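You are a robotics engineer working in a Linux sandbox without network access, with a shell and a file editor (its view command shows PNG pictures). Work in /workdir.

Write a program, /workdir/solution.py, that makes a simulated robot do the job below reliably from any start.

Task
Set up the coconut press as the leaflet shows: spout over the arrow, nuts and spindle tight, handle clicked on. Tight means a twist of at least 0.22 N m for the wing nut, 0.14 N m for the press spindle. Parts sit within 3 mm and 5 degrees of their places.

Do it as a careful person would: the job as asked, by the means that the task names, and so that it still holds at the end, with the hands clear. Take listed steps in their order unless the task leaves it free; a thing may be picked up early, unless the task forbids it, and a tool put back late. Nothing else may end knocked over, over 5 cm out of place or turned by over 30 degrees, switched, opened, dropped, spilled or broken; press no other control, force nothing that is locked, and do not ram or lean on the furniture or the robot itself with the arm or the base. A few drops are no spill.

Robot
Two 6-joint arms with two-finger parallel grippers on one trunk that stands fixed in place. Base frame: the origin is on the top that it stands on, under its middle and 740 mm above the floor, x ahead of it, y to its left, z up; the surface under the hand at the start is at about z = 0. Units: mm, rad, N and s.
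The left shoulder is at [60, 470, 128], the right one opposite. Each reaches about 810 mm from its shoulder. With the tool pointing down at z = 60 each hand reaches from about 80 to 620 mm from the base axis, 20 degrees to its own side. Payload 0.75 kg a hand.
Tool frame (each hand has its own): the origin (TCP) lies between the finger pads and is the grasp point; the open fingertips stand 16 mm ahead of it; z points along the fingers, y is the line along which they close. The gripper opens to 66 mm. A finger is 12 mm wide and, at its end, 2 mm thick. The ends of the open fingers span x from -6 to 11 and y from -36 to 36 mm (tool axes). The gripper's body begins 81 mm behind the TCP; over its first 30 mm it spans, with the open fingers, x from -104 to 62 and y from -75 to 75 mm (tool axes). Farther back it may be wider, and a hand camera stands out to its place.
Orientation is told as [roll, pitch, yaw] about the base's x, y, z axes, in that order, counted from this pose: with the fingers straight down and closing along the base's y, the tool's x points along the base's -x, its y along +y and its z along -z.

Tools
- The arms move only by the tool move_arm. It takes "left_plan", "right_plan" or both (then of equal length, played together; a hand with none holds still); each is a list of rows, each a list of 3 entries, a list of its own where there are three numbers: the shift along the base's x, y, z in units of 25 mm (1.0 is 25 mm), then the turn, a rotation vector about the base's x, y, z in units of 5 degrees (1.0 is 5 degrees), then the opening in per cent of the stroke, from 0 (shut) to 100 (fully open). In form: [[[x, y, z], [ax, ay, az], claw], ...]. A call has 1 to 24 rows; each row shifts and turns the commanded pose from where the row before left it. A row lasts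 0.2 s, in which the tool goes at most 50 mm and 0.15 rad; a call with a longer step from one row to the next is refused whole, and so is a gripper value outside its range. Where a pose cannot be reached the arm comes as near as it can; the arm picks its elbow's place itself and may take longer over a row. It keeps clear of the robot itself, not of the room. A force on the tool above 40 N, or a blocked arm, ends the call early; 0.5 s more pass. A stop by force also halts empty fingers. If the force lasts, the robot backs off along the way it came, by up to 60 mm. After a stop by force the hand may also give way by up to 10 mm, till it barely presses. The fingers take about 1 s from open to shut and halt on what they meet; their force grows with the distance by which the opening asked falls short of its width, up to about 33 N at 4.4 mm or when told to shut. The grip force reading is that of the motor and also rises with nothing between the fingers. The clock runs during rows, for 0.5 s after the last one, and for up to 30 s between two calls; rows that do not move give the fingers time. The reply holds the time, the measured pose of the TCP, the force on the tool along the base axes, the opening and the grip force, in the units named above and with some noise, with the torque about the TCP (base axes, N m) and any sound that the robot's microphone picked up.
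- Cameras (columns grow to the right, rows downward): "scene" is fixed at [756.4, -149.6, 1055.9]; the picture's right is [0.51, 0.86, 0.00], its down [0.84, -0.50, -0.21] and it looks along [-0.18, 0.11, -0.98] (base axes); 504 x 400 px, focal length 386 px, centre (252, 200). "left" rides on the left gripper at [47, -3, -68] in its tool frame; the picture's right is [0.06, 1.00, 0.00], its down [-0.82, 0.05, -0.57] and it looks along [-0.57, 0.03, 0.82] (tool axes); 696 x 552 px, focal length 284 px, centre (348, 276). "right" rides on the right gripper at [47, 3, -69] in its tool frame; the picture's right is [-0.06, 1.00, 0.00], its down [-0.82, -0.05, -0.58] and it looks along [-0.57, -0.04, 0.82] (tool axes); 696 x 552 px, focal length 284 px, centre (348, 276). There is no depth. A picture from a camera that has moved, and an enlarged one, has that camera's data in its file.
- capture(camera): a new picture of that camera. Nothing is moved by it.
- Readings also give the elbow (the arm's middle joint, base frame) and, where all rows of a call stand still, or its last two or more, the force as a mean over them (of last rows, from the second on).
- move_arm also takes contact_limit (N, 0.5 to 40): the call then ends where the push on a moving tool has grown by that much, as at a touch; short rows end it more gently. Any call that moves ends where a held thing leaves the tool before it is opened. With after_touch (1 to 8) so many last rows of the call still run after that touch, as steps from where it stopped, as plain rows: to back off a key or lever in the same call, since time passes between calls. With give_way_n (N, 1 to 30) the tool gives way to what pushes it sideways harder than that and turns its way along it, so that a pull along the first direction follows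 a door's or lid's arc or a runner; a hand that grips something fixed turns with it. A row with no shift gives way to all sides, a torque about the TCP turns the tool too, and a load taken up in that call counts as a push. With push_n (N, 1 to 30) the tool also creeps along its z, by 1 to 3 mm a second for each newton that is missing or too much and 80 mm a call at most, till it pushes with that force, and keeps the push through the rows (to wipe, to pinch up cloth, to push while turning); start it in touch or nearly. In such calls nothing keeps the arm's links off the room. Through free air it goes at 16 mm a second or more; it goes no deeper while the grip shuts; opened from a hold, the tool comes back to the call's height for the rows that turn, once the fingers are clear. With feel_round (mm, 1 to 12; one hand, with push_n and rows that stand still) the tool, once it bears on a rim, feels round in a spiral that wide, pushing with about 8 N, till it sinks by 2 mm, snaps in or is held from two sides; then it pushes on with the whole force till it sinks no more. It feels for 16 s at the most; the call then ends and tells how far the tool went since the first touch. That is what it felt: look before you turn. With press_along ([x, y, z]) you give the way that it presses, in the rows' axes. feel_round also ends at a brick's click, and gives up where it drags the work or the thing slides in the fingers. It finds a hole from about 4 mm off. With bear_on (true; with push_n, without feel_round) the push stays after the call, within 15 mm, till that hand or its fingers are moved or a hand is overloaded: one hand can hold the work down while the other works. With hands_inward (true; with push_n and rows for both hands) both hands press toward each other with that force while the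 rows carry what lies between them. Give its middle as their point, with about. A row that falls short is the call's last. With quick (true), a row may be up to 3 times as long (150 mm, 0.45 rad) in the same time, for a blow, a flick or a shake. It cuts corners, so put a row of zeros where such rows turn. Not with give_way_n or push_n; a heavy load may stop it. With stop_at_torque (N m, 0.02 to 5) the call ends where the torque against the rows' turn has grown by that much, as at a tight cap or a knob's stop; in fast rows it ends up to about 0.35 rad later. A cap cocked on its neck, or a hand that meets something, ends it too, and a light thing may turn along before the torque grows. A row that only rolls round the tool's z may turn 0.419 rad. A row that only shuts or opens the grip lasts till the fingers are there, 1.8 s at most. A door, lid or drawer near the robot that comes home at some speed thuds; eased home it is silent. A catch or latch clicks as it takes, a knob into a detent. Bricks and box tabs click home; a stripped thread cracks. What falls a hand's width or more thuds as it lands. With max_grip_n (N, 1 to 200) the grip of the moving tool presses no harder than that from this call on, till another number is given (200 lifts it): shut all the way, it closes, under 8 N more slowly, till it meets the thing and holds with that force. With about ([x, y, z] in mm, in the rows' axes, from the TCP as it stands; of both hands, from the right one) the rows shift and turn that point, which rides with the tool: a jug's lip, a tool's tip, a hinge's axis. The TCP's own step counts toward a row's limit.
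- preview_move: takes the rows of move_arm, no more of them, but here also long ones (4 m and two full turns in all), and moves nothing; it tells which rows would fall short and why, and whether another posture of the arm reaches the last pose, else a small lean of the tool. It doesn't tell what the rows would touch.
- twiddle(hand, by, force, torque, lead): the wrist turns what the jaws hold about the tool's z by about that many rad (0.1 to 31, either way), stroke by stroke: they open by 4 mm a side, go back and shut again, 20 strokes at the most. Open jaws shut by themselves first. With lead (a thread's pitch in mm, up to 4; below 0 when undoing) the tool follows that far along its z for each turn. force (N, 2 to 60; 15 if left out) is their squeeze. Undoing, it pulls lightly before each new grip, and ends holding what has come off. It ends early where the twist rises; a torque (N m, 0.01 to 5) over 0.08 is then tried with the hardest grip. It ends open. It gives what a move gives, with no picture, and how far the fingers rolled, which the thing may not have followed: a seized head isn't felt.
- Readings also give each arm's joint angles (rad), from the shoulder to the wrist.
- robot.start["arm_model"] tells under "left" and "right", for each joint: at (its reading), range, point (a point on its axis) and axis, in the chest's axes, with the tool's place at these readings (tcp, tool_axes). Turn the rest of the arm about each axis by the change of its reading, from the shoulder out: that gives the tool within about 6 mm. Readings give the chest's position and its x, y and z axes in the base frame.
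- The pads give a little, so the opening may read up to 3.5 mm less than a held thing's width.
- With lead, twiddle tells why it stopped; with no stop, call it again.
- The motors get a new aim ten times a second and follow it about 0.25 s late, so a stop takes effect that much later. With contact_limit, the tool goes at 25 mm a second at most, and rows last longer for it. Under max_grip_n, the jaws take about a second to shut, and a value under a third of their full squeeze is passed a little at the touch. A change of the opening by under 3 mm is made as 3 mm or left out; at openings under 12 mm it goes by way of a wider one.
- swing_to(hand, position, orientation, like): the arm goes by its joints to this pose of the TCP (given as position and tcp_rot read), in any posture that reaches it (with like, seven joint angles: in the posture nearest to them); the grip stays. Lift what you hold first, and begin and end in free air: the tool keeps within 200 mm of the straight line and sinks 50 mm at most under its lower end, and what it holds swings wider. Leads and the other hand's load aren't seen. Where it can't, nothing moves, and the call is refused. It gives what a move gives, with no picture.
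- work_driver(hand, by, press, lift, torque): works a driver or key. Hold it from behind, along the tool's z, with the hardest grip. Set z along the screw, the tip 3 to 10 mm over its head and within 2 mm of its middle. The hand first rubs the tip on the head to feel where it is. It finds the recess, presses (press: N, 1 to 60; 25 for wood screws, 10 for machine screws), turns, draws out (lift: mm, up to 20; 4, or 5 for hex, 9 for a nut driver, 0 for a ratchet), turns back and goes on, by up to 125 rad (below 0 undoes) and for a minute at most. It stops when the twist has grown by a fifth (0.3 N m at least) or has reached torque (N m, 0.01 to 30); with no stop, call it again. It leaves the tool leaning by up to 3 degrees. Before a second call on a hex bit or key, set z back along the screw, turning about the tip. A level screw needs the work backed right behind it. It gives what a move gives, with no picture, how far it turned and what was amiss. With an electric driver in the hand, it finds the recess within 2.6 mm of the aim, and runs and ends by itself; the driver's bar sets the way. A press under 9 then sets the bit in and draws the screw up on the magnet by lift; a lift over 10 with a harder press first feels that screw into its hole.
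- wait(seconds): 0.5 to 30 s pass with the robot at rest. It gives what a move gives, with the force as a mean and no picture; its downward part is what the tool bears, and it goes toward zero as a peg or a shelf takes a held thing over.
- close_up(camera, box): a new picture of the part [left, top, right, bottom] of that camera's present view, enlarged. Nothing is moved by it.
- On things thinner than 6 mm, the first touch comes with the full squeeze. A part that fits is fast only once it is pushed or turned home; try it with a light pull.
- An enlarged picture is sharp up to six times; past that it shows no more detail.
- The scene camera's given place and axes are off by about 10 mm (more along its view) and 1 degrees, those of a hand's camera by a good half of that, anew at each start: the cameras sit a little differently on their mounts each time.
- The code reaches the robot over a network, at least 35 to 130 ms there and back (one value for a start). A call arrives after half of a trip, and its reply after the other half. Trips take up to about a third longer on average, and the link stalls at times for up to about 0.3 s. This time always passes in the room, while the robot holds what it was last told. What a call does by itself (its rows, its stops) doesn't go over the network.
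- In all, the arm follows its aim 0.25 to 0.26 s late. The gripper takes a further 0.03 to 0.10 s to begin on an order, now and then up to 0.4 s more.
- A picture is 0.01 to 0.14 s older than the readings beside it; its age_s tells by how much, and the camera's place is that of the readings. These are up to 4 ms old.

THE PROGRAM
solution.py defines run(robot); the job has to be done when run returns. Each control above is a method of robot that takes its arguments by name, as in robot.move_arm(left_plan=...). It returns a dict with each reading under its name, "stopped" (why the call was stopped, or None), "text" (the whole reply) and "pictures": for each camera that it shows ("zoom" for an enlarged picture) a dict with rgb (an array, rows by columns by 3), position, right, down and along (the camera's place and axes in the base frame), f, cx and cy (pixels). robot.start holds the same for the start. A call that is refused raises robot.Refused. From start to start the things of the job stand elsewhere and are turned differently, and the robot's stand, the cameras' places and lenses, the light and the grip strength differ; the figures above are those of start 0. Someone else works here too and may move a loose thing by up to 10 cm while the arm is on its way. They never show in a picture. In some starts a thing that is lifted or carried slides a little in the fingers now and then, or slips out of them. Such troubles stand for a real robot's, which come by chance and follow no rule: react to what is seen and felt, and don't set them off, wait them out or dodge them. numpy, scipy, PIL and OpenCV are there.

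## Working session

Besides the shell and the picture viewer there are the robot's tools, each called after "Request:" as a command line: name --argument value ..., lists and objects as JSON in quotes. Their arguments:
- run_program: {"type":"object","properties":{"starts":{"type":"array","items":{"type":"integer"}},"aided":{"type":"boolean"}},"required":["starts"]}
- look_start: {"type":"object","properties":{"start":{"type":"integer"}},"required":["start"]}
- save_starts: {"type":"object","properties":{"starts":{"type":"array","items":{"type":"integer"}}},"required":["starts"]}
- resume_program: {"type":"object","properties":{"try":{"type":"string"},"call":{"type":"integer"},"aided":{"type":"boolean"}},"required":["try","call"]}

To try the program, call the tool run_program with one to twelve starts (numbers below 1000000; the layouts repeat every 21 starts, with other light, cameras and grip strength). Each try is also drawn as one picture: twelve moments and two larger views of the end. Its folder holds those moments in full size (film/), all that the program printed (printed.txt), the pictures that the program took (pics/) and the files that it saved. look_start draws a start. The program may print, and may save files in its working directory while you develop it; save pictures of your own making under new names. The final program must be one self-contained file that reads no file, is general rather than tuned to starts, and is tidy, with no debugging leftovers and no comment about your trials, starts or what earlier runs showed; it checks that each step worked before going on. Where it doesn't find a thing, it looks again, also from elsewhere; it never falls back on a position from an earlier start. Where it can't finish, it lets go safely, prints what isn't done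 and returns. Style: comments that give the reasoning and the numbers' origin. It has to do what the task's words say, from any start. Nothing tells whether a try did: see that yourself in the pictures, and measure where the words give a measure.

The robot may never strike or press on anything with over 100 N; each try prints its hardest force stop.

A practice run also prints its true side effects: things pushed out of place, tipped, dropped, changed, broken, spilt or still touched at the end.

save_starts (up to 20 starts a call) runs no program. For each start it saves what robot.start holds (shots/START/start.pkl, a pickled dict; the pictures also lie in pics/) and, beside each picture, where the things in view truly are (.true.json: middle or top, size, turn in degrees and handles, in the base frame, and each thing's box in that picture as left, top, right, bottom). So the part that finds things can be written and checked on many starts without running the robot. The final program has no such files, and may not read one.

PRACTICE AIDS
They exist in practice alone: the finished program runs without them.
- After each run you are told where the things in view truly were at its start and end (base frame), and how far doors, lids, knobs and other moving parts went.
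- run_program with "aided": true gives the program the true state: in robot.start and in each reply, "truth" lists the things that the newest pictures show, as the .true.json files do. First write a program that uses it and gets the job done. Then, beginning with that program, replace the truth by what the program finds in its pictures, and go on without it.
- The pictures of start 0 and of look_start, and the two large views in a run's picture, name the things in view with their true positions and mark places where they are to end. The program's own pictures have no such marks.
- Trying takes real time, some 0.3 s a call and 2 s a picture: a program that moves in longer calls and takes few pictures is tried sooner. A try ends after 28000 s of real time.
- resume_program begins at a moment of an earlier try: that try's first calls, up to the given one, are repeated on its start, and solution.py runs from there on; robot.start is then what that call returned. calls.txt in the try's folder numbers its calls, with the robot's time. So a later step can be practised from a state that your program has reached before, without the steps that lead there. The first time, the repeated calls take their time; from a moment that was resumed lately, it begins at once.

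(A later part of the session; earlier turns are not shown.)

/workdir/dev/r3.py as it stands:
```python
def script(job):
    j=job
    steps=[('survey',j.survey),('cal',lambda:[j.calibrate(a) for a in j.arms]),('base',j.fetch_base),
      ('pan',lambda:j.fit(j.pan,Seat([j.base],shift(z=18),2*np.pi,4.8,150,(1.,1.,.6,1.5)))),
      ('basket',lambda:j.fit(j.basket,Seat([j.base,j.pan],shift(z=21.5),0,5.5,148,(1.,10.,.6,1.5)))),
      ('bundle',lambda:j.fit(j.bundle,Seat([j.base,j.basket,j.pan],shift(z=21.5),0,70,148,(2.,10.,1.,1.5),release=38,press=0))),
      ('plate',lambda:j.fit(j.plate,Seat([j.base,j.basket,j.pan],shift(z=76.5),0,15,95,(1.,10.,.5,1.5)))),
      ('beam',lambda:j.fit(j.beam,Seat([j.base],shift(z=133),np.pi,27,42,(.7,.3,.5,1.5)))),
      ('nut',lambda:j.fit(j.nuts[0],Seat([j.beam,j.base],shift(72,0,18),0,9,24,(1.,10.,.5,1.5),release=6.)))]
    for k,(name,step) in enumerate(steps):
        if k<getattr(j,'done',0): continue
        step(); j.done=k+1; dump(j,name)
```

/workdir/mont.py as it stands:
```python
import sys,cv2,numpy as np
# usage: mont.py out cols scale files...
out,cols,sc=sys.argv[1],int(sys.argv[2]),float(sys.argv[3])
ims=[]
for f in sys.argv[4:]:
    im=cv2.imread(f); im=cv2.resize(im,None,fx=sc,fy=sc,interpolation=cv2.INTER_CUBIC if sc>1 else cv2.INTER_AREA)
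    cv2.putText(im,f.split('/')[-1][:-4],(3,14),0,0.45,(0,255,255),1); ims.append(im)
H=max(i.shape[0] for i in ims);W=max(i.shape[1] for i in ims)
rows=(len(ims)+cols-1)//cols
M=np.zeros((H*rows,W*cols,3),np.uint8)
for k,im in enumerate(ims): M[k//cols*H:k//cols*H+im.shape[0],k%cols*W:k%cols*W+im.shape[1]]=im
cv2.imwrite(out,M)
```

```bash
cd /workdir/runs/017_start1 && cut -c1-150 printed.txt | head -32; ls o*.jpg | tr '\n' ' '; python ../../mont.py ../../tmp/a.png 3 .75 $(ls o*.jpg | sed -n '5p;9p;11p;12p;13p;14p')
```

```text
plate right lean 20.000000000000007 0.0
   [173] right sees plate 0.06 n236 NO moved [-0.4 -0.1 -0. ] [ -1.2 -20.    2.5] err [ 55.5 -14.7  -0. ] yaw 0.0 tilt 0.0/0
plate right lean 20.000000000000007 0.0
   gap 21.0 32.8
   at [ 0.7  0.3 -0.5] [-0.   2.2 93.4] sd [ 0.6  0.4 12.1  0.4  0.4  0.3] f [4.1 6.5 0.9] hand [11.  -0.  29.4]
   at [ 0.5 -0.   0.1] [-0.1  0.5 19.7] sd [ 0.6  0.4 12.2  0.3  0.3  0.3] f [2.8 4.8 0.4] hand [10.9 -0.  29.4]
   settled True [ 0.4 -0.3  0.3] [ 0.3 -0.1 18.7]
   at [-0.7  0.3 -0.5] [1.6 2.7 0.2] sd [ 0.5  0.4 12.3  0.3  0.3  0.3] f [0.  1.3 3.2] hand [11.3 -0.3 29.3]
   [208] right sees plate 0.68 n81 moved [ 0.2 -0.9 -0. ] [ 1.4 -1.5  0. ] err [-1.7 -3.5 -0.6] yaw 0.0 tilt 0.2/0
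   FINAL 0.17470087751695618 [  -0.1    0.2 -150.4] [ 0.1 -2.5 -0.4]
== plate done at call 208, real 499s
beam left lean 29.919452093209912 4.0
   [215] left sees beam 0.81 n299 moved [-0.1 -0.3 -0.2] [2.2 2.9 0.7] err [ 0.6 -5.2  0.2] yaw -0.2 tilt 0.2/0
   gap 29.8 33.4
   [227] left sees beam 0.45 n244 moved [ 3.1  0.1 -0.4] [-0.4  0.4  1.3] err [ 1.4 -5.6  0.3] yaw -0.3 tilt 1.8/3
   at [ 1.  -0.6  0.5] [ 0.3  0.6 43.9] sd [0.5 0.3 0.3 1.1 0.8 1. ] f [ 4.3 -5.  -3.4] hand [ 8.2  0.1 18.2]
   at [ 0.2 -0.7 -0.1] [ 0.9 -0.9 34.9] sd [0.5 0.3 0.3 1.1 0.8 1. ] f [ 1.8 -1.4 -2.6] hand [ 8.2  0.1 18.1]
   settled True [-0.1  0.  -0. ] [ 0.   0.1 29.1]
   at [ 1.1 -0.6  0.3] [ 7.4  3.3 28. ] sd [0.5 0.3 0.3 1.1 0.9 1.1] f [-0.9  4.2 18.4] hand [ 8.4  0.  17.4]
   at [-0.6  0.   0.1] [-0.9  1.  31.5] sd [0.5 0.3 0.3 1.2 0.9 1.1] f [ 2.3 -2.4 -5.4] hand [ 8.5 -0.  17.3]
   settled True [-0.5  0.1 -0.3] [-0.2  0.3 31.5]
   at [ 1.9 -0.5  0.1] [ 7.3  3.1 28. ] sd [0.5 0.3 0.3 1.2 0.9 1.1] f [-0.9  4.1 16.9] hand [ 8.7  0.1 16.6]
   at [0.5 0.1 0. ] [ 0.1 -0.5 32.8] sd [0.5 0.3 0.3 1.3 0.9 1.2] f [ 0.2 -0.7 -4.6] hand [ 8.8  0.1 16.5]
   settled True [0.2 0.4 0.3] [ 0.2  0.2 29.3]
   [256] left sees base 0.00 n8 NO moved [0. 0. 0.] [0. 0. 0.] err [-3.1 -3.5  0. ] yaw -0.9 tilt 0.0/0
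   at [ 1.5 -0.5  0.5] [ 6.9  3.7 28.1] sd [0.5 0.3 0.4 1.4 1.1 1.2] f [-2.6  3.2 18. ] hand [ 8.6  0.1 15.9]
   [258] left sees base 0.00 n0 NO moved [0. 0. 0.] [0. 0. 0.] err [-3.1 -3.5  0. ] yaw -0.9 tilt 0.0/0
   at [-0.1 -0.1 -0.2] [-0.5 -0.7 31.8] sd [0.5 0.4 0.4 1.4 1.1 1.3] f [ 1.9 -3.4 -4.9] hand [ 8.6  0.1 15.8]
   settled True [-0.3  0.1  0. ] [-0.3 -0.4 30. ]
   [263] left sees base 0.00 n0 NO moved [0. 0. 0.] [0. 0. 0.] err [-3.1 -3.5  0. ] yaw -0.9 tilt 0.0/0
   at [ 0.8 -0.5  0.1] [ 0.4  0.8 27.4] sd [0.5 0.4 0.4 1.4 1.2 1.3] f [-10.2  18.7  20.2] hand [ 8.7  0.  15. ]
   [265] left sees base 0.00 n0 NO moved [0. 0. 0.] [0. 0. 0.] err [-3.1 -3.5  0. ] yaw -0.9 tilt 0.0/0
o0173.jpg o0180.jpg o0183.jpg o0187.jpg o0192.jpg o0195.jpg o0204.jpg o0208.jpg o0215.jpg o0218.jpg o0227.jpg o0231.jpg o0234.jpg o0242.jpg o0244.jpg o0247.jpg o0251.jpg o0256.jpg o0258.jpg o0263.jpg o0265.jpg o0275.jpg 
```

View /workdir/tmp/a.png

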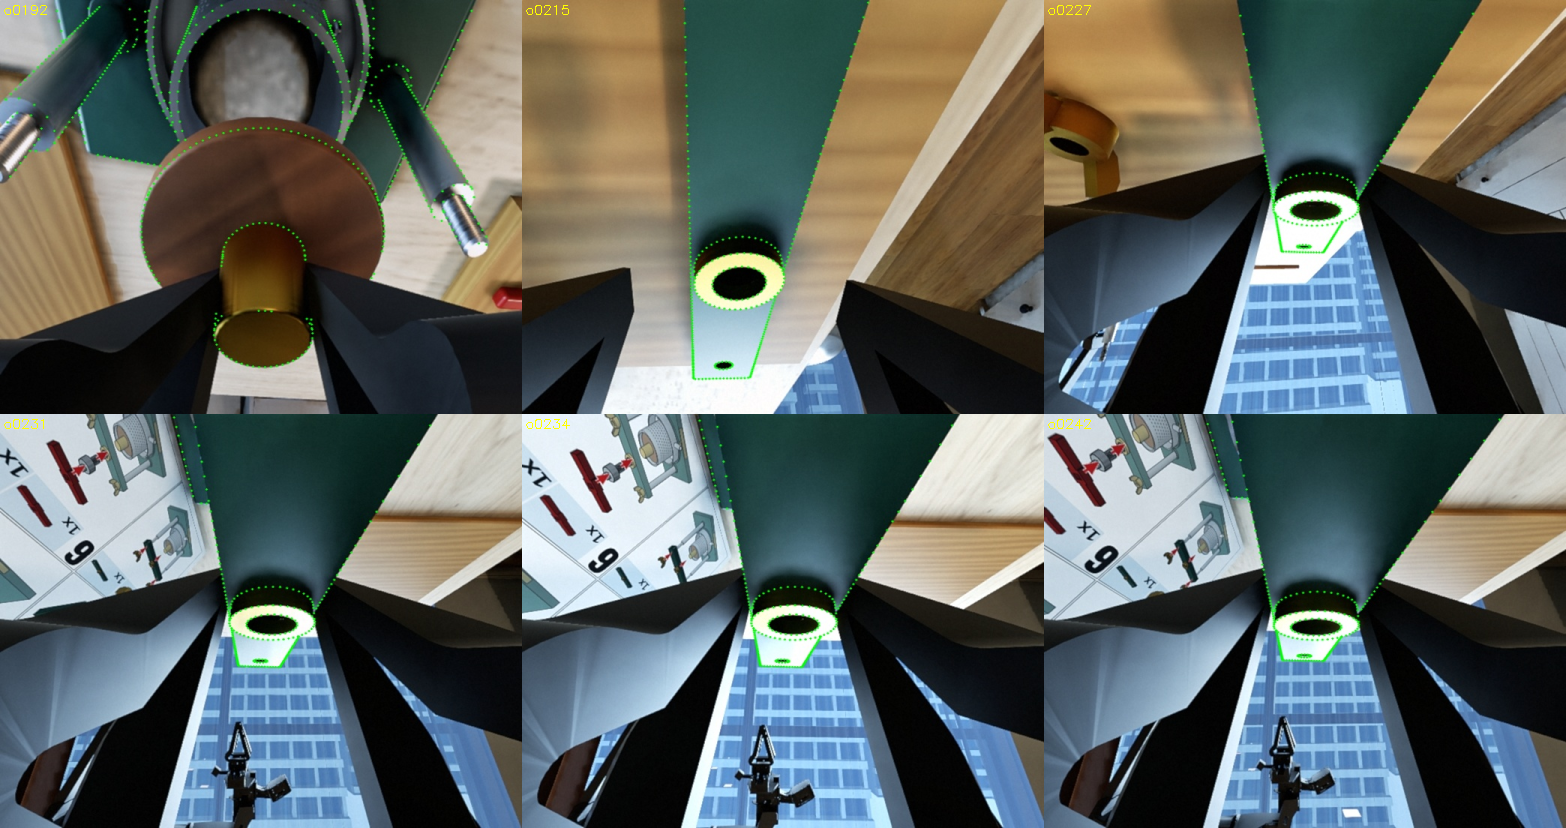

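```bash
cd /workdir && ls && wc -l src/* dev/hook.py dev/r3.py
```

```text
__pycache__
build.sh
dev
mk.sh
mont.py
pics
runs
shots
solution.py
src
start0
tab.py
tmp
   98 src/a_geometry.py
  300 src/b_shapes.py
  131 src/c_vision.py
  140 src/d_filter.py
  197 src/e_arm.py
  141 src/f_bench.py
  135 src/g_plan.py
  272 src/h_job.py
   75 dev/hook.py
   12 dev/r3.py
 1501 total
```

```bash
cd /workdir && cat src/a_geometry.py src/b_shapes.py
```

```text
"""Sets up the coconut press: pan, basket, bundle, plate, beam, wing nuts, spindle, handle.

Every part is found by fitting its known edges to the pictures. One Kalman filter holds the
parts' poses together with the errors of the cameras and of the arms' readings, so each look
also calibrates the robot. Lengths are in mm; angles are in rad unless a name says deg.
"""
import functools

import cv2
import numpy as np
from numpy.linalg import norm
from scipy.spatial import ConvexHull
from scipy.spatial.transform import Rotation

DEG = np.pi / 180
UP = np.array([0., 0., 1.])


class Trouble(Exception):
    """A step did not work; the text says how."""


# ---------------------------------------------------------------- geometry

def unit(v):
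    v = np.asarray(v, float)
    return v / np.maximum(norm(v, axis=-1, keepdims=True), 1e-12)


def frame(R=None, p=(0, 0, 0)):
    T = np.eye(4)
    if R is not None:
        T[:3, :3] = R
    T[:3, 3] = p
    return T


def shift(x=0., y=0., z=0.):
    return frame(None, (x, y, z))


def spin(axis, angle):
    """A turn about the x, y or z axis (0, 1, 2)."""
    i, j = (axis + 1) % 3, (axis + 2) % 3
    T = np.eye(4)
    T[i, i] = T[j, j] = np.cos(angle)
    T[j, i] = np.sin(angle)
    T[i, j] = -T[j, i]
    return T


def inv(T):
    return frame(T[:3, :3].T, -T[:3, :3].T @ T[:3, 3])


def apply(T, P):
    return np.asarray(P, float) @ T[:3, :3].T + T[:3, 3]


def motion(x):
    """The frame for six numbers: a rotation vector, then a shift."""
    return frame(Rotation.from_rotvec(np.array(x[:3], float)).as_matrix(), x[3:])


def numbers(T):
    """The inverse of motion."""
    return np.r_[Rotation.from_matrix(T[:3, :3]).as_rotvec(), T[:3, 3]]


def between(A, B, part):
    return A @ motion(part * numbers(inv(A) @ B))


def adjoint(T):
    """Carries a small motion from the frame T into the frame that T is given in."""
    A = np.zeros((6, 6))
    A[:3, :3] = A[3:, 3:] = T[:3, :3]
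    A[3:, :3] = np.cross(T[:3, 3], T[:3, :3].T).T
    return A


def yaw_of(T):
    return np.arctan2(T[1, 0] - T[0, 1], T[0, 0] + T[1, 1])


def tilt_of(T):
    return np.arccos(np.clip(T[2, 2], -1, 1))


def wrap(angle, period=2 * np.pi):
    return (angle + period / 2) % period - period / 2


def spread(tilt_deg, yaw_deg, level, height):
    """A pose's covariance from its standard deviations."""
    return np.diag(np.square([tilt_deg * DEG, tilt_deg * DEG, yaw_deg * DEG, level, level, height]))


# ---------------------------------------------------------------- shapes

class Shape:
    """The edges that a thing shows and the solids that it is made of, in its own frame."""

    def __init__(self):
        self.rings, self.lines, self.rods, self.tubes, self.hulls = [], [], [], [], []
        self.skin = np.zeros((0, 3))

    def bounds(self):
        return self.skin.min(0), self.skin.max(0)

    def ring(self, r, z, x=0., y=0., fillet=0.):
        self.rings.append((x, y, z, r, fillet))

    def path(self, *points):
        points = np.array(points, float)
        self.lines += zip(points, points[1:])

    def rectangle(self, x, y, z):
        self.path((x, y, z), (-x, y, z), (-x, -y, z), (x, -y, z), (x, y, z))

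    def rod(self, a, b, r, outward=None):
        """A round bar, or with outward only that quarter of it which rounds off an edge."""
        self.rods.append((np.array(a, float), np.array(b, float), r, outward))

    def tube(self, r, z0, z1, bore=0., x=0., y=0.):
        self.tubes.append((x, y, r, bore, z0, z1))
        a = np.linspace(0, 2 * np.pi, max(6, int(r)), endpoint=False)
        for radius in np.arange(r, bore, -10.):
            for z in np.linspace(z0, z1, 2 + int((z1 - z0) / 8)) if radius == r else [z1]:
                self.skin = np.vstack([self.skin, np.c_[x + radius * np.cos(a), y + radius * np.sin(a), 0 * a + z]])

    def hull(self, corners):
        self.hulls.append(np.unique(ConvexHull(corners).equations.round(6), axis=0))
        self.skin = np.vstack([self.skin, corners])

    def box(self, lo, hi, place=np.eye(4)):
        axes = [np.linspace(a, b, 2 + int((b - a) / 12)) for a, b in zip(lo, hi)]
        grid = np.stack(np.meshgrid(*axes), -1).reshape(-1, 3)
        outer = ((grid == lo) | (grid == hi))[:, :2].any(1) | (grid[:, 2] == hi[2])
        self.hull(apply(place, grid[outer]))

    def cylinder(self, r, z0, z1, bore=0., x=0., y=0., foot=True, top=True):
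        self.tube(r, z0, z1, bore, x, y)
        self.rod((x, y, z0), (x, y, z1), r)
        if top:
            self.ring(r, z1, x, y)
        if foot:
            self.ring(r, z0, x, y)
        if bore:
            self.ring(bore, z1, x, y)

    def block(self, lo, hi, fillet=0.):
        """A box without its lower edges, which shadows mimic too well."""
        (x0, y0, z0), (x1, y1, z1) = np.add(lo, (fillet, fillet, 0)), np.subtract(hi, fillet)
        xs, ys = ((x0, -1), (x1, 1)), ((y0, -1), (y1, 1))
        edges = [((x0, y, z1), (x1, y, z1), (0, v, 1)) for y, v in ys]
        edges += [((x, y0, z1), (x, y1, z1), (u, 0, 1)) for x, u in xs]
        edges += [((x, y, z0), (x, y, z1), (u, v, 0)) for x, u in xs for y, v in ys]
        for a, b, outward in edges:
            if fillet:
                self.rod(a, b, fillet, unit(outward))
            else:
                self.path(a, b)
        self.box(np.add(lo, .3 * fillet), np.subtract(hi, .3 * fillet))

    def outline(self, eye, step):
        """Points on the edges as seen from eye, about step apart, and their tangents."""
        points, tangents = [], []

        def straight(a, b):
            n = max(1, round(norm(b - a) / step))
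            points.append(a + np.outer((np.arange(n) + .5) / n, b - a))
            tangents.append(np.tile(unit(b - a), (n, 1)))

        for x, y, z, r, fillet in self.rings:
            a = np.linspace(0, 2 * np.pi, max(6, round(2 * np.pi * r / step)), endpoint=False)
            out, tangent = np.c_[np.cos(a), np.sin(a), 0 * a], np.c_[-np.sin(a), np.cos(a), 0 * a]
            p = out * (r - fillet) + (x, y, z - fillet)
            if fillet:
                side = unit(np.cross(tangent, eye - p))
                p = p + fillet * side * np.sign((side * (out + UP)).sum(1))[:, None]
            points.append(p)
            tangents.append(tangent)
        for a, b in self.lines:
            straight(a, b)
        for a, b, r, outward in self.rods:
            axis = unit(b - a)
            off = eye - a - axis * ((eye - a) @ axis)
            c = min(r / max(norm(off), 1e-6), 1.)
            across = np.sqrt(1 - c * c) * np.cross(axis, unit(off))
            for side in (c * unit(off) + across, c * unit(off) - across):
                if outward is None or side @ outward > .5:
                    straight(a + r * side, b + r * side)
        return np.vstack(points), np.vstack(tangents)

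    def hides(self, P, eye, skin=.12):
        """Which of the points P lie behind one of the solids, each shrunk by skin."""
        d = eye - P
        d = np.where(np.abs(d) < 1e-9, 1e-9, d)
        hidden = np.zeros(len(P), bool)
        for planes in self.hulls:
            rate = d @ planes[:, :3].T + 1e-12
            t = -(P @ planes[:, :3].T + planes[:, 3] + skin) / rate
            hidden |= np.where(rate < 0, t, 0).max(1, initial=0) < np.where(rate > 0, t, 1).min(1, initial=1)
        a = (d[:, :2] ** 2).sum(1)
        for x, y, r, bore, z0, z1 in self.tubes:
            q = P[:, :2] - (x, y)
            mid = -(q * d[:, :2]).sum(1) / a
            miss = (q ** 2).sum(1) - a * mid ** 2
            outer, inner = (np.sqrt(np.maximum(s ** 2 - miss, 0) / a) for s in (r - skin, max(bore + skin, 0)))
            t0, t1 = (z0 + skin - P[:, 2]) / d[:, 2], (z1 - skin - P[:, 2]) / d[:, 2]
            lo = np.maximum(np.maximum(np.minimum(t0, t1), mid - outer), 0)
            hi = np.minimum(np.minimum(np.maximum(t0, t1), mid + outer), 1)
            hidden |= (lo < hi) & ((lo < mid - inner) | (hi > mid + inner) | (bore == 0))
        return hidden

    def distance(self, P):
        """How far each of the points P is from the solids; near corners it comes out too small."""
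        d = np.full(len(P), np.inf)
        for planes in self.hulls:
            d = np.minimum(d, (P @ planes[:, :3].T + planes[:, 3]).max(1))
        for x, y, r, bore, z0, z1 in self.tubes:
            radius = np.hypot(P[:, 0] - x, P[:, 1] - y)
            d = np.minimum(d, np.max([radius - r, bore - radius - 99 * (bore == 0), z0 - P[:, 2], P[:, 2] - z1], 0))
        return d


# The sizes were measured in close-ups. Each origin lies under the middle of the thing's foot.
POST_X = 72.      # the posts stand this far either side of the base's middle
BASE_TOP = 18.
SHOULDER_Z = 133.  # the beam rests on the posts' shoulders
STUD_TOP = 160.
BEAM_HIGH = 18.
PAN_FLOOR = 3.5


def base_shape():
    s = Shape()
    s.block((-100, -70, 0), (100, 70, BASE_TOP), 4.8)
    s.cylinder(57, BASE_TOP, 22.8, bore=53)
    s.ring(53, BASE_TOP)
    for x in (-POST_X, POST_X):
        s.cylinder(11, BASE_TOP, 22.5, x=x, foot=False)
        s.cylinder(7.4, 22.5, SHOULDER_Z, x=x, foot=False)
        s.cylinder(3.8, SHOULDER_Z, 158.5, x=x, top=False)
        s.ring(2.8, STUD_TOP, x=x)
    return s


def pan_shape():
    """The spout points along -y, as does the arrow on the base."""
    s = Shape()
    s.cylinder(52, 0, 26, bore=49.35)
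    s.tube(52, 0, PAN_FLOOR)
    s.rod((0, -52, 12.2), (0, -81, 12.2), 5.4)
    s.box((-3.6, -81, 8.6), (3.6, -52, 15.8))
    for a in np.arange(30, 360, 60) * DEG:
        s.cylinder(2.46, 4, 9, x=39.7 * np.cos(a), y=39.7 * np.sin(a), top=False)
    return s


def basket_shape():
    s = Shape()
    s.cylinder(36, 0, 70, bore=33)
    return s


def bundle_shape():
    s = Shape()
    s.cylinder(28.5, 8, 47, foot=False, top=False)
    s.tube(24, 0, 54)
    s.ring(29, 42)
    s.ring(28.5, 55, fillet=8.)
    return s


def plate_shape():
    s = Shape()
    s.cylinder(32, 1, 7, top=False, foot=False)
    s.ring(32, 7.6, fillet=1.)
    s.cylinder(11.1, 7.6, 35, top=False)
    s.ring(11.1, 36, fillet=1.)
    return s


def beam_shape():
    s = Shape()
    s.block((-88, -15, 0), (88, 15, BEAM_HIGH))
    s.cylinder(14, BEAM_HIGH, 24, bore=8.4)
    for x in (-POST_X, POST_X):
        s.ring(4.4, BEAM_HIGH, x=x)
    return s


def nut_shape():
    s = Shape()
    s.cylinder(9, 0, 11, bore=4.3)
    for sign in (1, -1):
        wing = [(19 * sign, 12), (19 * sign, 22), (13 * sign, 22), (7 * sign, 11)]
        for y in (-2, 2):
            s.path(*[(x, y, z) for x, z in wing])
        for x, z in wing[1:3]:
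            s.path((x, -2, z), (x, 2, z))
        s.hull([(x, y, z) for x, z in wing + [(8.5 * sign, 2)] for y in (-2, 2)])
    return s


def spindle_shape():
    s = Shape()
    s.cylinder(6.9, 0, 33.4, top=False, foot=False)
    s.cylinder(8, 33.4, 56, top=False)
    s.cylinder(15.75, 56, 73, top=False)
    s.ring(15.75, 74, fillet=1.)
    s.block((-5, -5, 74), (5, 5, 85.5))
    s.rectangle(5, 5, 74)
    s.rectangle(3.4, 3.4, 88)
    s.box((-3.4, -3.4, 80), (3.4, 3.4, 88))
    return s


def handle_shape():
    s = Shape()
    s.block((-13, -12, 0), (13, 12, 16))
    s.rectangle(5.5, 5.5, 16)
    s.block((13.3, -7.8, 0), (60, 7.8, 15.4), 3.)
    s.block((-60, -7.8, 0), (-13.3, 7.8, 15.4), 3.)
    return s


def slab_shape(height):
    """The board and the rack."""
    s = Shape()
    s.block((-130, -150, 0), (130, 150, height))
    return s


def leaflet_shape():
    """An A3 sheet that leans back and faces -y; the origin is the middle of its lower edge.

    White on a pale table shows poorly, so the printed grid and the dark panel count as edges.
    """
    s = Shape()
    lean = spin(0, -28 * DEG)
    s.box((-210, 0, 0), (210, 3, 297), lean)
    frames = [(-210, 210, 0, 297), (-201, 201, 8, 268), (106, 196, 35, 97)]
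    paths = [[(x0, z0), (x1, z0), (x1, z1), (x0, z1), (x0, z0)] for x0, x1, z0, z1 in frames]
    for path in paths + [[(-201, 139), (201, 139)]] + [[(x, 8), (x, 268)] for x in (-100, 0, 100)]:
        s.path(*apply(lean, [(x, 0, z) for x, z in path]))
    return s


def finger_edges(gap):
    """Those edges of the fingers that the hand's own camera sees, in the tool frame."""
    s = Shape()
    y = gap / 2 - .3
    for side in (1, -1):
        s.path(*np.array([(-18.5, y + 4.7, -34), (-1, y, 16), (8.8, y, 16), (8.8, y + 1.6, 16),
                          (13.9, y + 11.2, -8)]) * (1, side, 1))
    return s


@functools.cache
def finger_shape(gap):
    s = Shape()
    y = gap / 2 - .3
    for side in (1, -1):
        tip = [(x, y + out, 16) for x in (-1, 8.8) for out in (0, 1.6)]
        root = [(-25.5, y + 6.6, -54), (31, y + 6.6, -54), (-16, y + 29.7, -54), (23.6, y + 29.7, -54)]
        s.hull(np.array(tip + root) * (1, side, 1))
        s.hull(np.array([(x, y + out, z) for x in (-22, 26) for out in (8, 32) for z in (-28, -74)]) * (1, side, 1))
    return s


HAND = Shape()  # in the tool frame: the rail, the bracket behind it, the camera and the wrist
HAND.box((-32, -75, -102), (28, 75, -74))
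HAND.box((-112, -26, -140), (-32, 26, -92))
HAND.box((28, -12, -100), (62, 12, -62))
HAND.tube(38, -215, -102)
LINK = Shape()  # the upper arm or the forearm
LINK.tube(36, -20, 320)


def apart(a, A, b, B, far=40.):
    """The distance, up to far, between the shapes a and b at the poses A and B."""
    (low_a, high_a), (low_b, high_b) = a.bounds, b.bounds
    middles = apply(A, low_a + high_a) + A[:3, 3] - apply(B, low_b + high_b) - B[:3, 3]
    if norm(middles) > norm(high_a - low_a) + norm(high_b - low_b) + 2 * far:
        return far
    least = far
    for shape, T, other in ((a, inv(A) @ B, b), (b, inv(B) @ A, a)):
        P = apply(T, other.skin)
        P = P[((P > shape.bounds[0] - least) & (P < shape.bounds[1] + least)).all(1)]
        if len(P):
            least = min(least, shape.distance(P).min())
    return least
```

```bash
cd /workdir && cat src/c_vision.py src/d_filter.py
```

```text
# ---------------------------------------------------------------- pictures

class Picture:
    def __init__(self, data):
        self.rgb = np.asarray(data['rgb'])
        self.f, self.centre = data['f'], np.array([data['cx'], data['cy']]) - .5
        axes = np.stack([data['right'], data['down'], data['along']], 1)
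        self.read = frame(Rotation.from_matrix(axes).as_matrix(), data['position'])
        self.size = np.array(self.rgb.shape[1::-1])
        # On a log scale an edge in the shade counts like one in the light. Colour gets more
        # weight than brightness, since the edge of a shadow has little of it.
        log = np.log(self.rgb.astype(np.float32) + 25)
        grey = log.mean(2, keepdims=True)
        self.log = .7 * grey + 2 * (log - grey)
        self.cache = {}

    def project(self, P):
        return self.centre + self.f * P[..., :2] / np.maximum(P[..., 2:], 1e-3)

    def gradients(self, blur):
        if blur not in self.cache:
            smooth = cv2.GaussianBlur(self.log, (0, 0), blur)
            self.cache[blur] = [cv2.Sobel(smooth, -1, *d, scale=.31 * blur) for d in ((1, 0), (0, 1))]
        return self.cache[blur]

    def directions(self, cell):
        """Per cell of pixels, the edges' direction as a doubled angle; of length 1 for a clear edge."""
        if ('directions', cell) not in self.cache:
            gx, gy = self.gradients(max(1., .6 * cell))
            z = (gx * gx - gy * gy).sum(2) + 2j * (gx * gy).sum(2)
            z = z / (np.abs(z) + .1 ** 2)
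            z = cv2.GaussianBlur(np.dstack([z.real, z.imag]), (0, 0), .5 * cell)
            self.cache['directions', cell] = z[::cell, ::cell].copy()
        return self.cache['directions', cell]

    def nearest_edges(self, uv, normal, reach):
        """For each point the way along its normal to the likeliest edge, and that edge's clearness."""
        s = np.arange(-int(reach) - 2, int(reach) + 3, dtype=np.float32)
        at = (uv[:, None] + s[None, :, None] * normal[:, None]).astype(np.float32)
        gx, gy = (cv2.remap(g, at[..., 0], at[..., 1], cv2.INTER_CUBIC)
                  for g in self.gradients(1. if reach < 6 else 1.5))
        nx, ny = normal[:, 0, None, None], normal[:, 1, None, None]
        # An edge counts only where it runs within 30 degrees of the expected one.
        g = np.sqrt(np.maximum(((gx * nx + gy * ny) ** 2 - 3 * (gy * nx - gx * ny) ** 2).sum(2), 0))
        mid = g[:, 1:-1]
        clear = (mid >= g[:, :-2]) * (mid > g[:, 2:]) * mid ** 2 / (mid ** 2 + .08 ** 2)
        k = (clear * mid ** .25 * np.exp(-.5 * (s[1:-1] / (.6 * reach)) ** 2)).argmax(1)
        rows = np.arange(len(uv))
        a, b, c = g[rows, k], g[rows, k + 1], g[rows, k + 2]
        return s[k + 1] + np.clip(.5 * (a - c) / np.minimum(a - 2 * b + c, -1e-9), -.5, .5), clear[rows, k]

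    def best_shift(self, uv, normal, reach, cell):
        """The shift of up to reach pixels that lays an outline best on the edges, and the match."""
        r = int(reach / cell) + 1
        field = np.pad(self.directions(cell), ((r + 1, r + 1), (r + 1, r + 1), (0, 0)))
        doubled = np.c_[normal[:, 0] ** 2 - normal[:, 1] ** 2, 2 * normal[:, 0] * normal[:, 1]].astype(np.float32)
        total = np.zeros((2 * r + 1, 2 * r + 1), np.float32)
        for (u, v), want in zip(np.round(uv / cell).astype(int) + 1, doubled):
            total += field[v:v + 2 * r + 1, u:u + 2 * r + 1] @ want
        v, u = np.unravel_index(total.argmax(), total.shape)
        return np.array([u - r, v - r]) * cell, total[v, u] / (len(uv) + 10)


class Matcher:
    """Fits one shape to one picture. Poses are those of the shape in the camera's frame."""

    def __init__(self, picture, shape, screens=()):
        self.picture, self.shape, self.screens = picture, shape, screens

    def visible(self, T, pixels):
        """The edge points in view, about pixels apart: own frame, place and normal in the picture."""
        pic, eye = self.picture, inv(T)[:3, 3]
        P, tangent = self.shape.outline(eye, max(pixels * norm(eye) / pic.f, .3))
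        C = apply(T, P)
        uv = pic.project(C)
        normal = unit((pic.project(C + .05 * tangent @ T[:3, :3].T) - uv)[:, ::-1] * (1, -1))
        seen = (C[:, 2] > 10) & (uv > 3).all(1) & (uv < pic.size - 4).all(1) & ~self.shape.hides(P, eye)
        for shape, place, skin in self.screens:
            seen[seen] = ~shape.hides(apply(inv(place), C[seen]), inv(place)[:3, 3], skin)
        return P[seen], uv[seen], normal[seen]

    def rates(self, T, P, way):
        """How many pixels each point moves along its way, per small motion of the shape."""
        C = apply(T, P)
        g = np.c_[way, -(way * C[:, :2]).sum(1) / C[:, 2]] * self.picture.f / C[:, 2:] @ T[:3, :3]
        return np.c_[np.cross(P, g), g]

    def slide(self, T, doubt, reach, cell):
        """T moved by the best shift in the picture, in the way that its covariance makes likeliest."""
        P, uv, normal = self.visible(T, 2.5 * cell)
        if len(P) < 8:
            return 0., T
        step, match = self.picture.best_shift(uv, normal, reach, cell)
        J = np.array([self.rates(T, P, np.tile(way, (len(P), 1))).mean(0) for way in np.eye(2)])
        return match, T @ motion(doubt @ J.T @ np.linalg.solve(J @ doubt @ J.T + 1e-3 * np.eye(2), step))

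    def fit(self, T, expected, doubt, reach):
        """Draws T onto the edges. Gives the share of the outline found, the pose and its information."""
        prior = np.linalg.inv(doubt + 1e-10 * np.eye(6))
        for reach in np.maximum(reach * .7 ** np.arange(7), 3):
            P, uv, normal = self.visible(T, 4)
            if len(P) < 12:
                return 0., T, np.zeros((6, 6))
            # The shapes are true to about 0.2 mm, the edges to about a pixel.
            noise = np.hypot(1., .2 * self.picture.f / np.median(apply(T, P)[:, 2]))
            off, clear = self.picture.nearest_edges(uv, normal, max(reach, 2 * noise))
            J, x = self.rates(T, P, normal), np.zeros(6)
            for scale in (.6, .6, .3, .3, .3):
                miss = (off - J @ x) / max(scale * reach, noise)
                weight = clear / (1 + miss ** 2) ** 2 / (2 * noise) ** 2
                information = J.T @ (J * weight[:, None])
                x = np.linalg.solve(information + prior, J.T @ (weight * off) + prior @ numbers(inv(T) @ expected))
            T = T @ motion(x)
        return (clear * np.exp(-.5 * ((off - J @ x) / noise) ** 2)).sum() / (len(P) + 10), T, information

    def find(self, expected, doubt):
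        """Like fit, from starting points that cover the doubt about the expected pose."""
        P, uv, normal = self.visible(expected, 8)
        if len(P) < 8:
            return 0., expected, np.zeros((6, 6))
        J = self.rates(expected, P, normal)
        reach = 3 * np.sqrt(np.percentile(((J @ doubt) * J).sum(1), 90))
        starts = [expected]
        if reach > 8:
            cell = int(np.clip(reach / 14, 2, 5))
            draws = np.random.default_rng(0).multivariate_normal(np.zeros(6), doubt, int(min(reach, 40)))
            slid = [self.slide(expected @ motion(x), doubt, reach, cell) for x in [np.zeros(6), *draws]]
            starts += [T for _, T in sorted(slid, key=lambda s: -s[0])[:3]]
        return max((self.fit(T, expected, doubt, np.clip(reach, 5, 12)) for T in starts), key=lambda r: r[0])


# ---------------------------------------------------------------- what is known

class Filter:
    """A Kalman filter over six numbers for each member. The members form a tree of frames."""

    def __init__(self):
        self.members, self.covariance = [], np.zeros((0, 0))

    def add(self, member, covariance):
        self.members.append(member)
        self.covariance = np.pad(self.covariance, (0, 6))
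        slot = slice(len(self.covariance) - 6, len(self.covariance))
        self.covariance[slot, slot] = covariance
        return slot

    def rates(self, body, viewer=None):
        """How the body moves against the viewer, in its own frame, per change of the state."""
        J = np.zeros((6, len(self.covariance)))
        for member, sign in ((body, 1), (viewer, -1)):
            while member:
                J[:, member.slot] += sign * member.twists()
                member = member.parent
        return adjoint(inv(body.pose())) @ J

    def doubt(self, body, viewer=None):
        J = self.rates(body, viewer)
        return J @ self.covariance @ J.T

    def update(self, body, viewer, seen, information):
        """Takes in that the body was seen at this pose in the viewer's frame."""
        done = np.zeros(len(self.covariance))
        for _ in range(3):  # errors of several degrees are not linear enough for one round
            J = self.rates(body, viewer)
            miss = numbers(inv(body.pose()) @ (viewer.pose() if viewer else np.eye(4)) @ seen) + J @ done
            gain = self.covariance @ J.T @ np.linalg.solve(np.eye(6) + information @ J @ self.covariance @ J.T,
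                                                           information)
            for member in self.members:
                member.nudge((gain @ miss - done)[member.slot])
            done = gain @ miss
        self.covariance -= gain @ J @ self.covariance
        self.covariance = (self.covariance + self.covariance.T) / 2


class Body:
    """A frame at an uncertain place in its parent's frame."""

    def __init__(self, known, parent, place, covariance):
        self.known, self.parent, self.place = known, parent, place
        self.slot = known.add(self, covariance)

    def pose(self):
        return self.parent.pose() @ self.place if self.parent else self.place

    def twists(self):
        return adjoint(self.pose())

    def nudge(self, x):
        self.place = self.place @ motion(x)

    def loosen(self, covariance, keep=1.):
        """Keeps that share of what is known about the place and adds new doubt."""
        self.known.covariance[self.slot] *= keep
        self.known.covariance[:, self.slot] *= keep
        self.known.covariance[self.slot, self.slot] += covariance

    def put(self, parent, place, covariance):
        self.parent, self.place = parent, place
        self.loosen(covariance, keep=0.)

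    def hand_to(self, parent, covariance):
        """From now on the body moves with another parent."""
        change = np.eye(len(self.known.covariance))
        change[self.slot] = self.known.rates(self, parent)
        self.known.covariance = change @ self.known.covariance @ change.T
        self.parent, self.place = parent, inv(parent.pose()) @ self.pose() if parent else self.pose()
        self.loosen(covariance)


class Thing(Body):
    def __init__(self, known, name, shape, period):
        """period: the turn about its z after which it looks the same; 0 for a round thing."""
        super().__init__(known, None, np.eye(4), np.zeros((6, 6)))
        self.name, self.shape, self.period, self.found = name, shape, period, False

    def skin(self):
        return apply(self.pose(), self.shape.skin)


class Linkage:
    """An arm's six joints, each of which truly stands at its reading plus an unknown offset.

    The angles are counted so that the tool's axes are Rz(a) Ry(b + c) Rz(d) Ry(e) Rz(f), with
    the elbow up and e above 0.
    """

    def __init__(self, known, parent, model, chest):
        points = np.array(model['point']) + chest
        tcp = np.array(model['tcp']) + chest
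        self.parent, self.shoulder = parent, points[1]
        self.lengths = norm([points[3] - points[1], points[5] - points[3], tcp - points[5]], axis=1)
        self.q = self.angles(frame(np.array(model['tool_axes']).T, tcp))
        # The waist and the rolls have ranges that are the same both ways, so their signs don't matter.
        joints = [0, 1, 3, 4, 5, 6]
        zero = (self.q - np.array(model['at'])[joints]) * [0, 1, 1, 0, 1, 0]
        self.limits = np.array(model['range'])[joints] + zero[:, None]
        self.offsets = np.zeros(6)
        self.slot = known.add(self, np.diag(np.square(np.array([1., 1.2, 1.5, 3.5, 3.5, 3.5]) * DEG)))

    def frames(self, q):
        upper, fore, hand = self.lengths
        frames = [frame(None, self.shoulder)]
        for axis, angle, length in zip((2, 1, 1, 2, 1, 2), q, (0, 0, upper, fore, 0, 0)):
            frames.append(frames[-1] @ shift(z=length) @ spin(axis, angle))
        return frames[1:] + [frames[-1] @ shift(z=hand)]

    def tool(self, q):
        return self.frames(q)[-1]

    def angles(self, T):
        """The joint angles for a pose of the tool; out of reach the elbow comes out straight."""
        upper, fore, hand = self.lengths
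        x, y, z = T[:3, 3] - hand * T[:3, 2] - self.shoulder
        a = np.arctan2(y, x)
        c = np.arccos(np.clip((x * x + y * y + z * z - upper ** 2 - fore ** 2) / (2 * upper * fore), -1, 1))
        b = np.arctan2(np.hypot(x, y), z) - np.arctan2(fore * np.sin(c), upper + fore * np.cos(c))
        M = (spin(2, a) @ spin(1, b + c)).T[:3, :3] @ T[:3, :3]
        return np.array([a, b, c, np.arctan2(M[1, 2], M[0, 2]), tilt_of(M), np.arctan2(M[2, 1], -M[2, 0])])

    def pose(self):
        return self.parent.pose() @ self.tool(self.q + self.offsets)

    def twists(self):
        stand = self.parent.pose()
        return np.array([adjoint(stand @ F)[:, axis]
                         for F, axis in zip(self.frames(self.q + self.offsets), (2, 1, 1, 2, 1, 2))]).T

    def nudge(self, x):
        self.offsets = self.offsets + x
```

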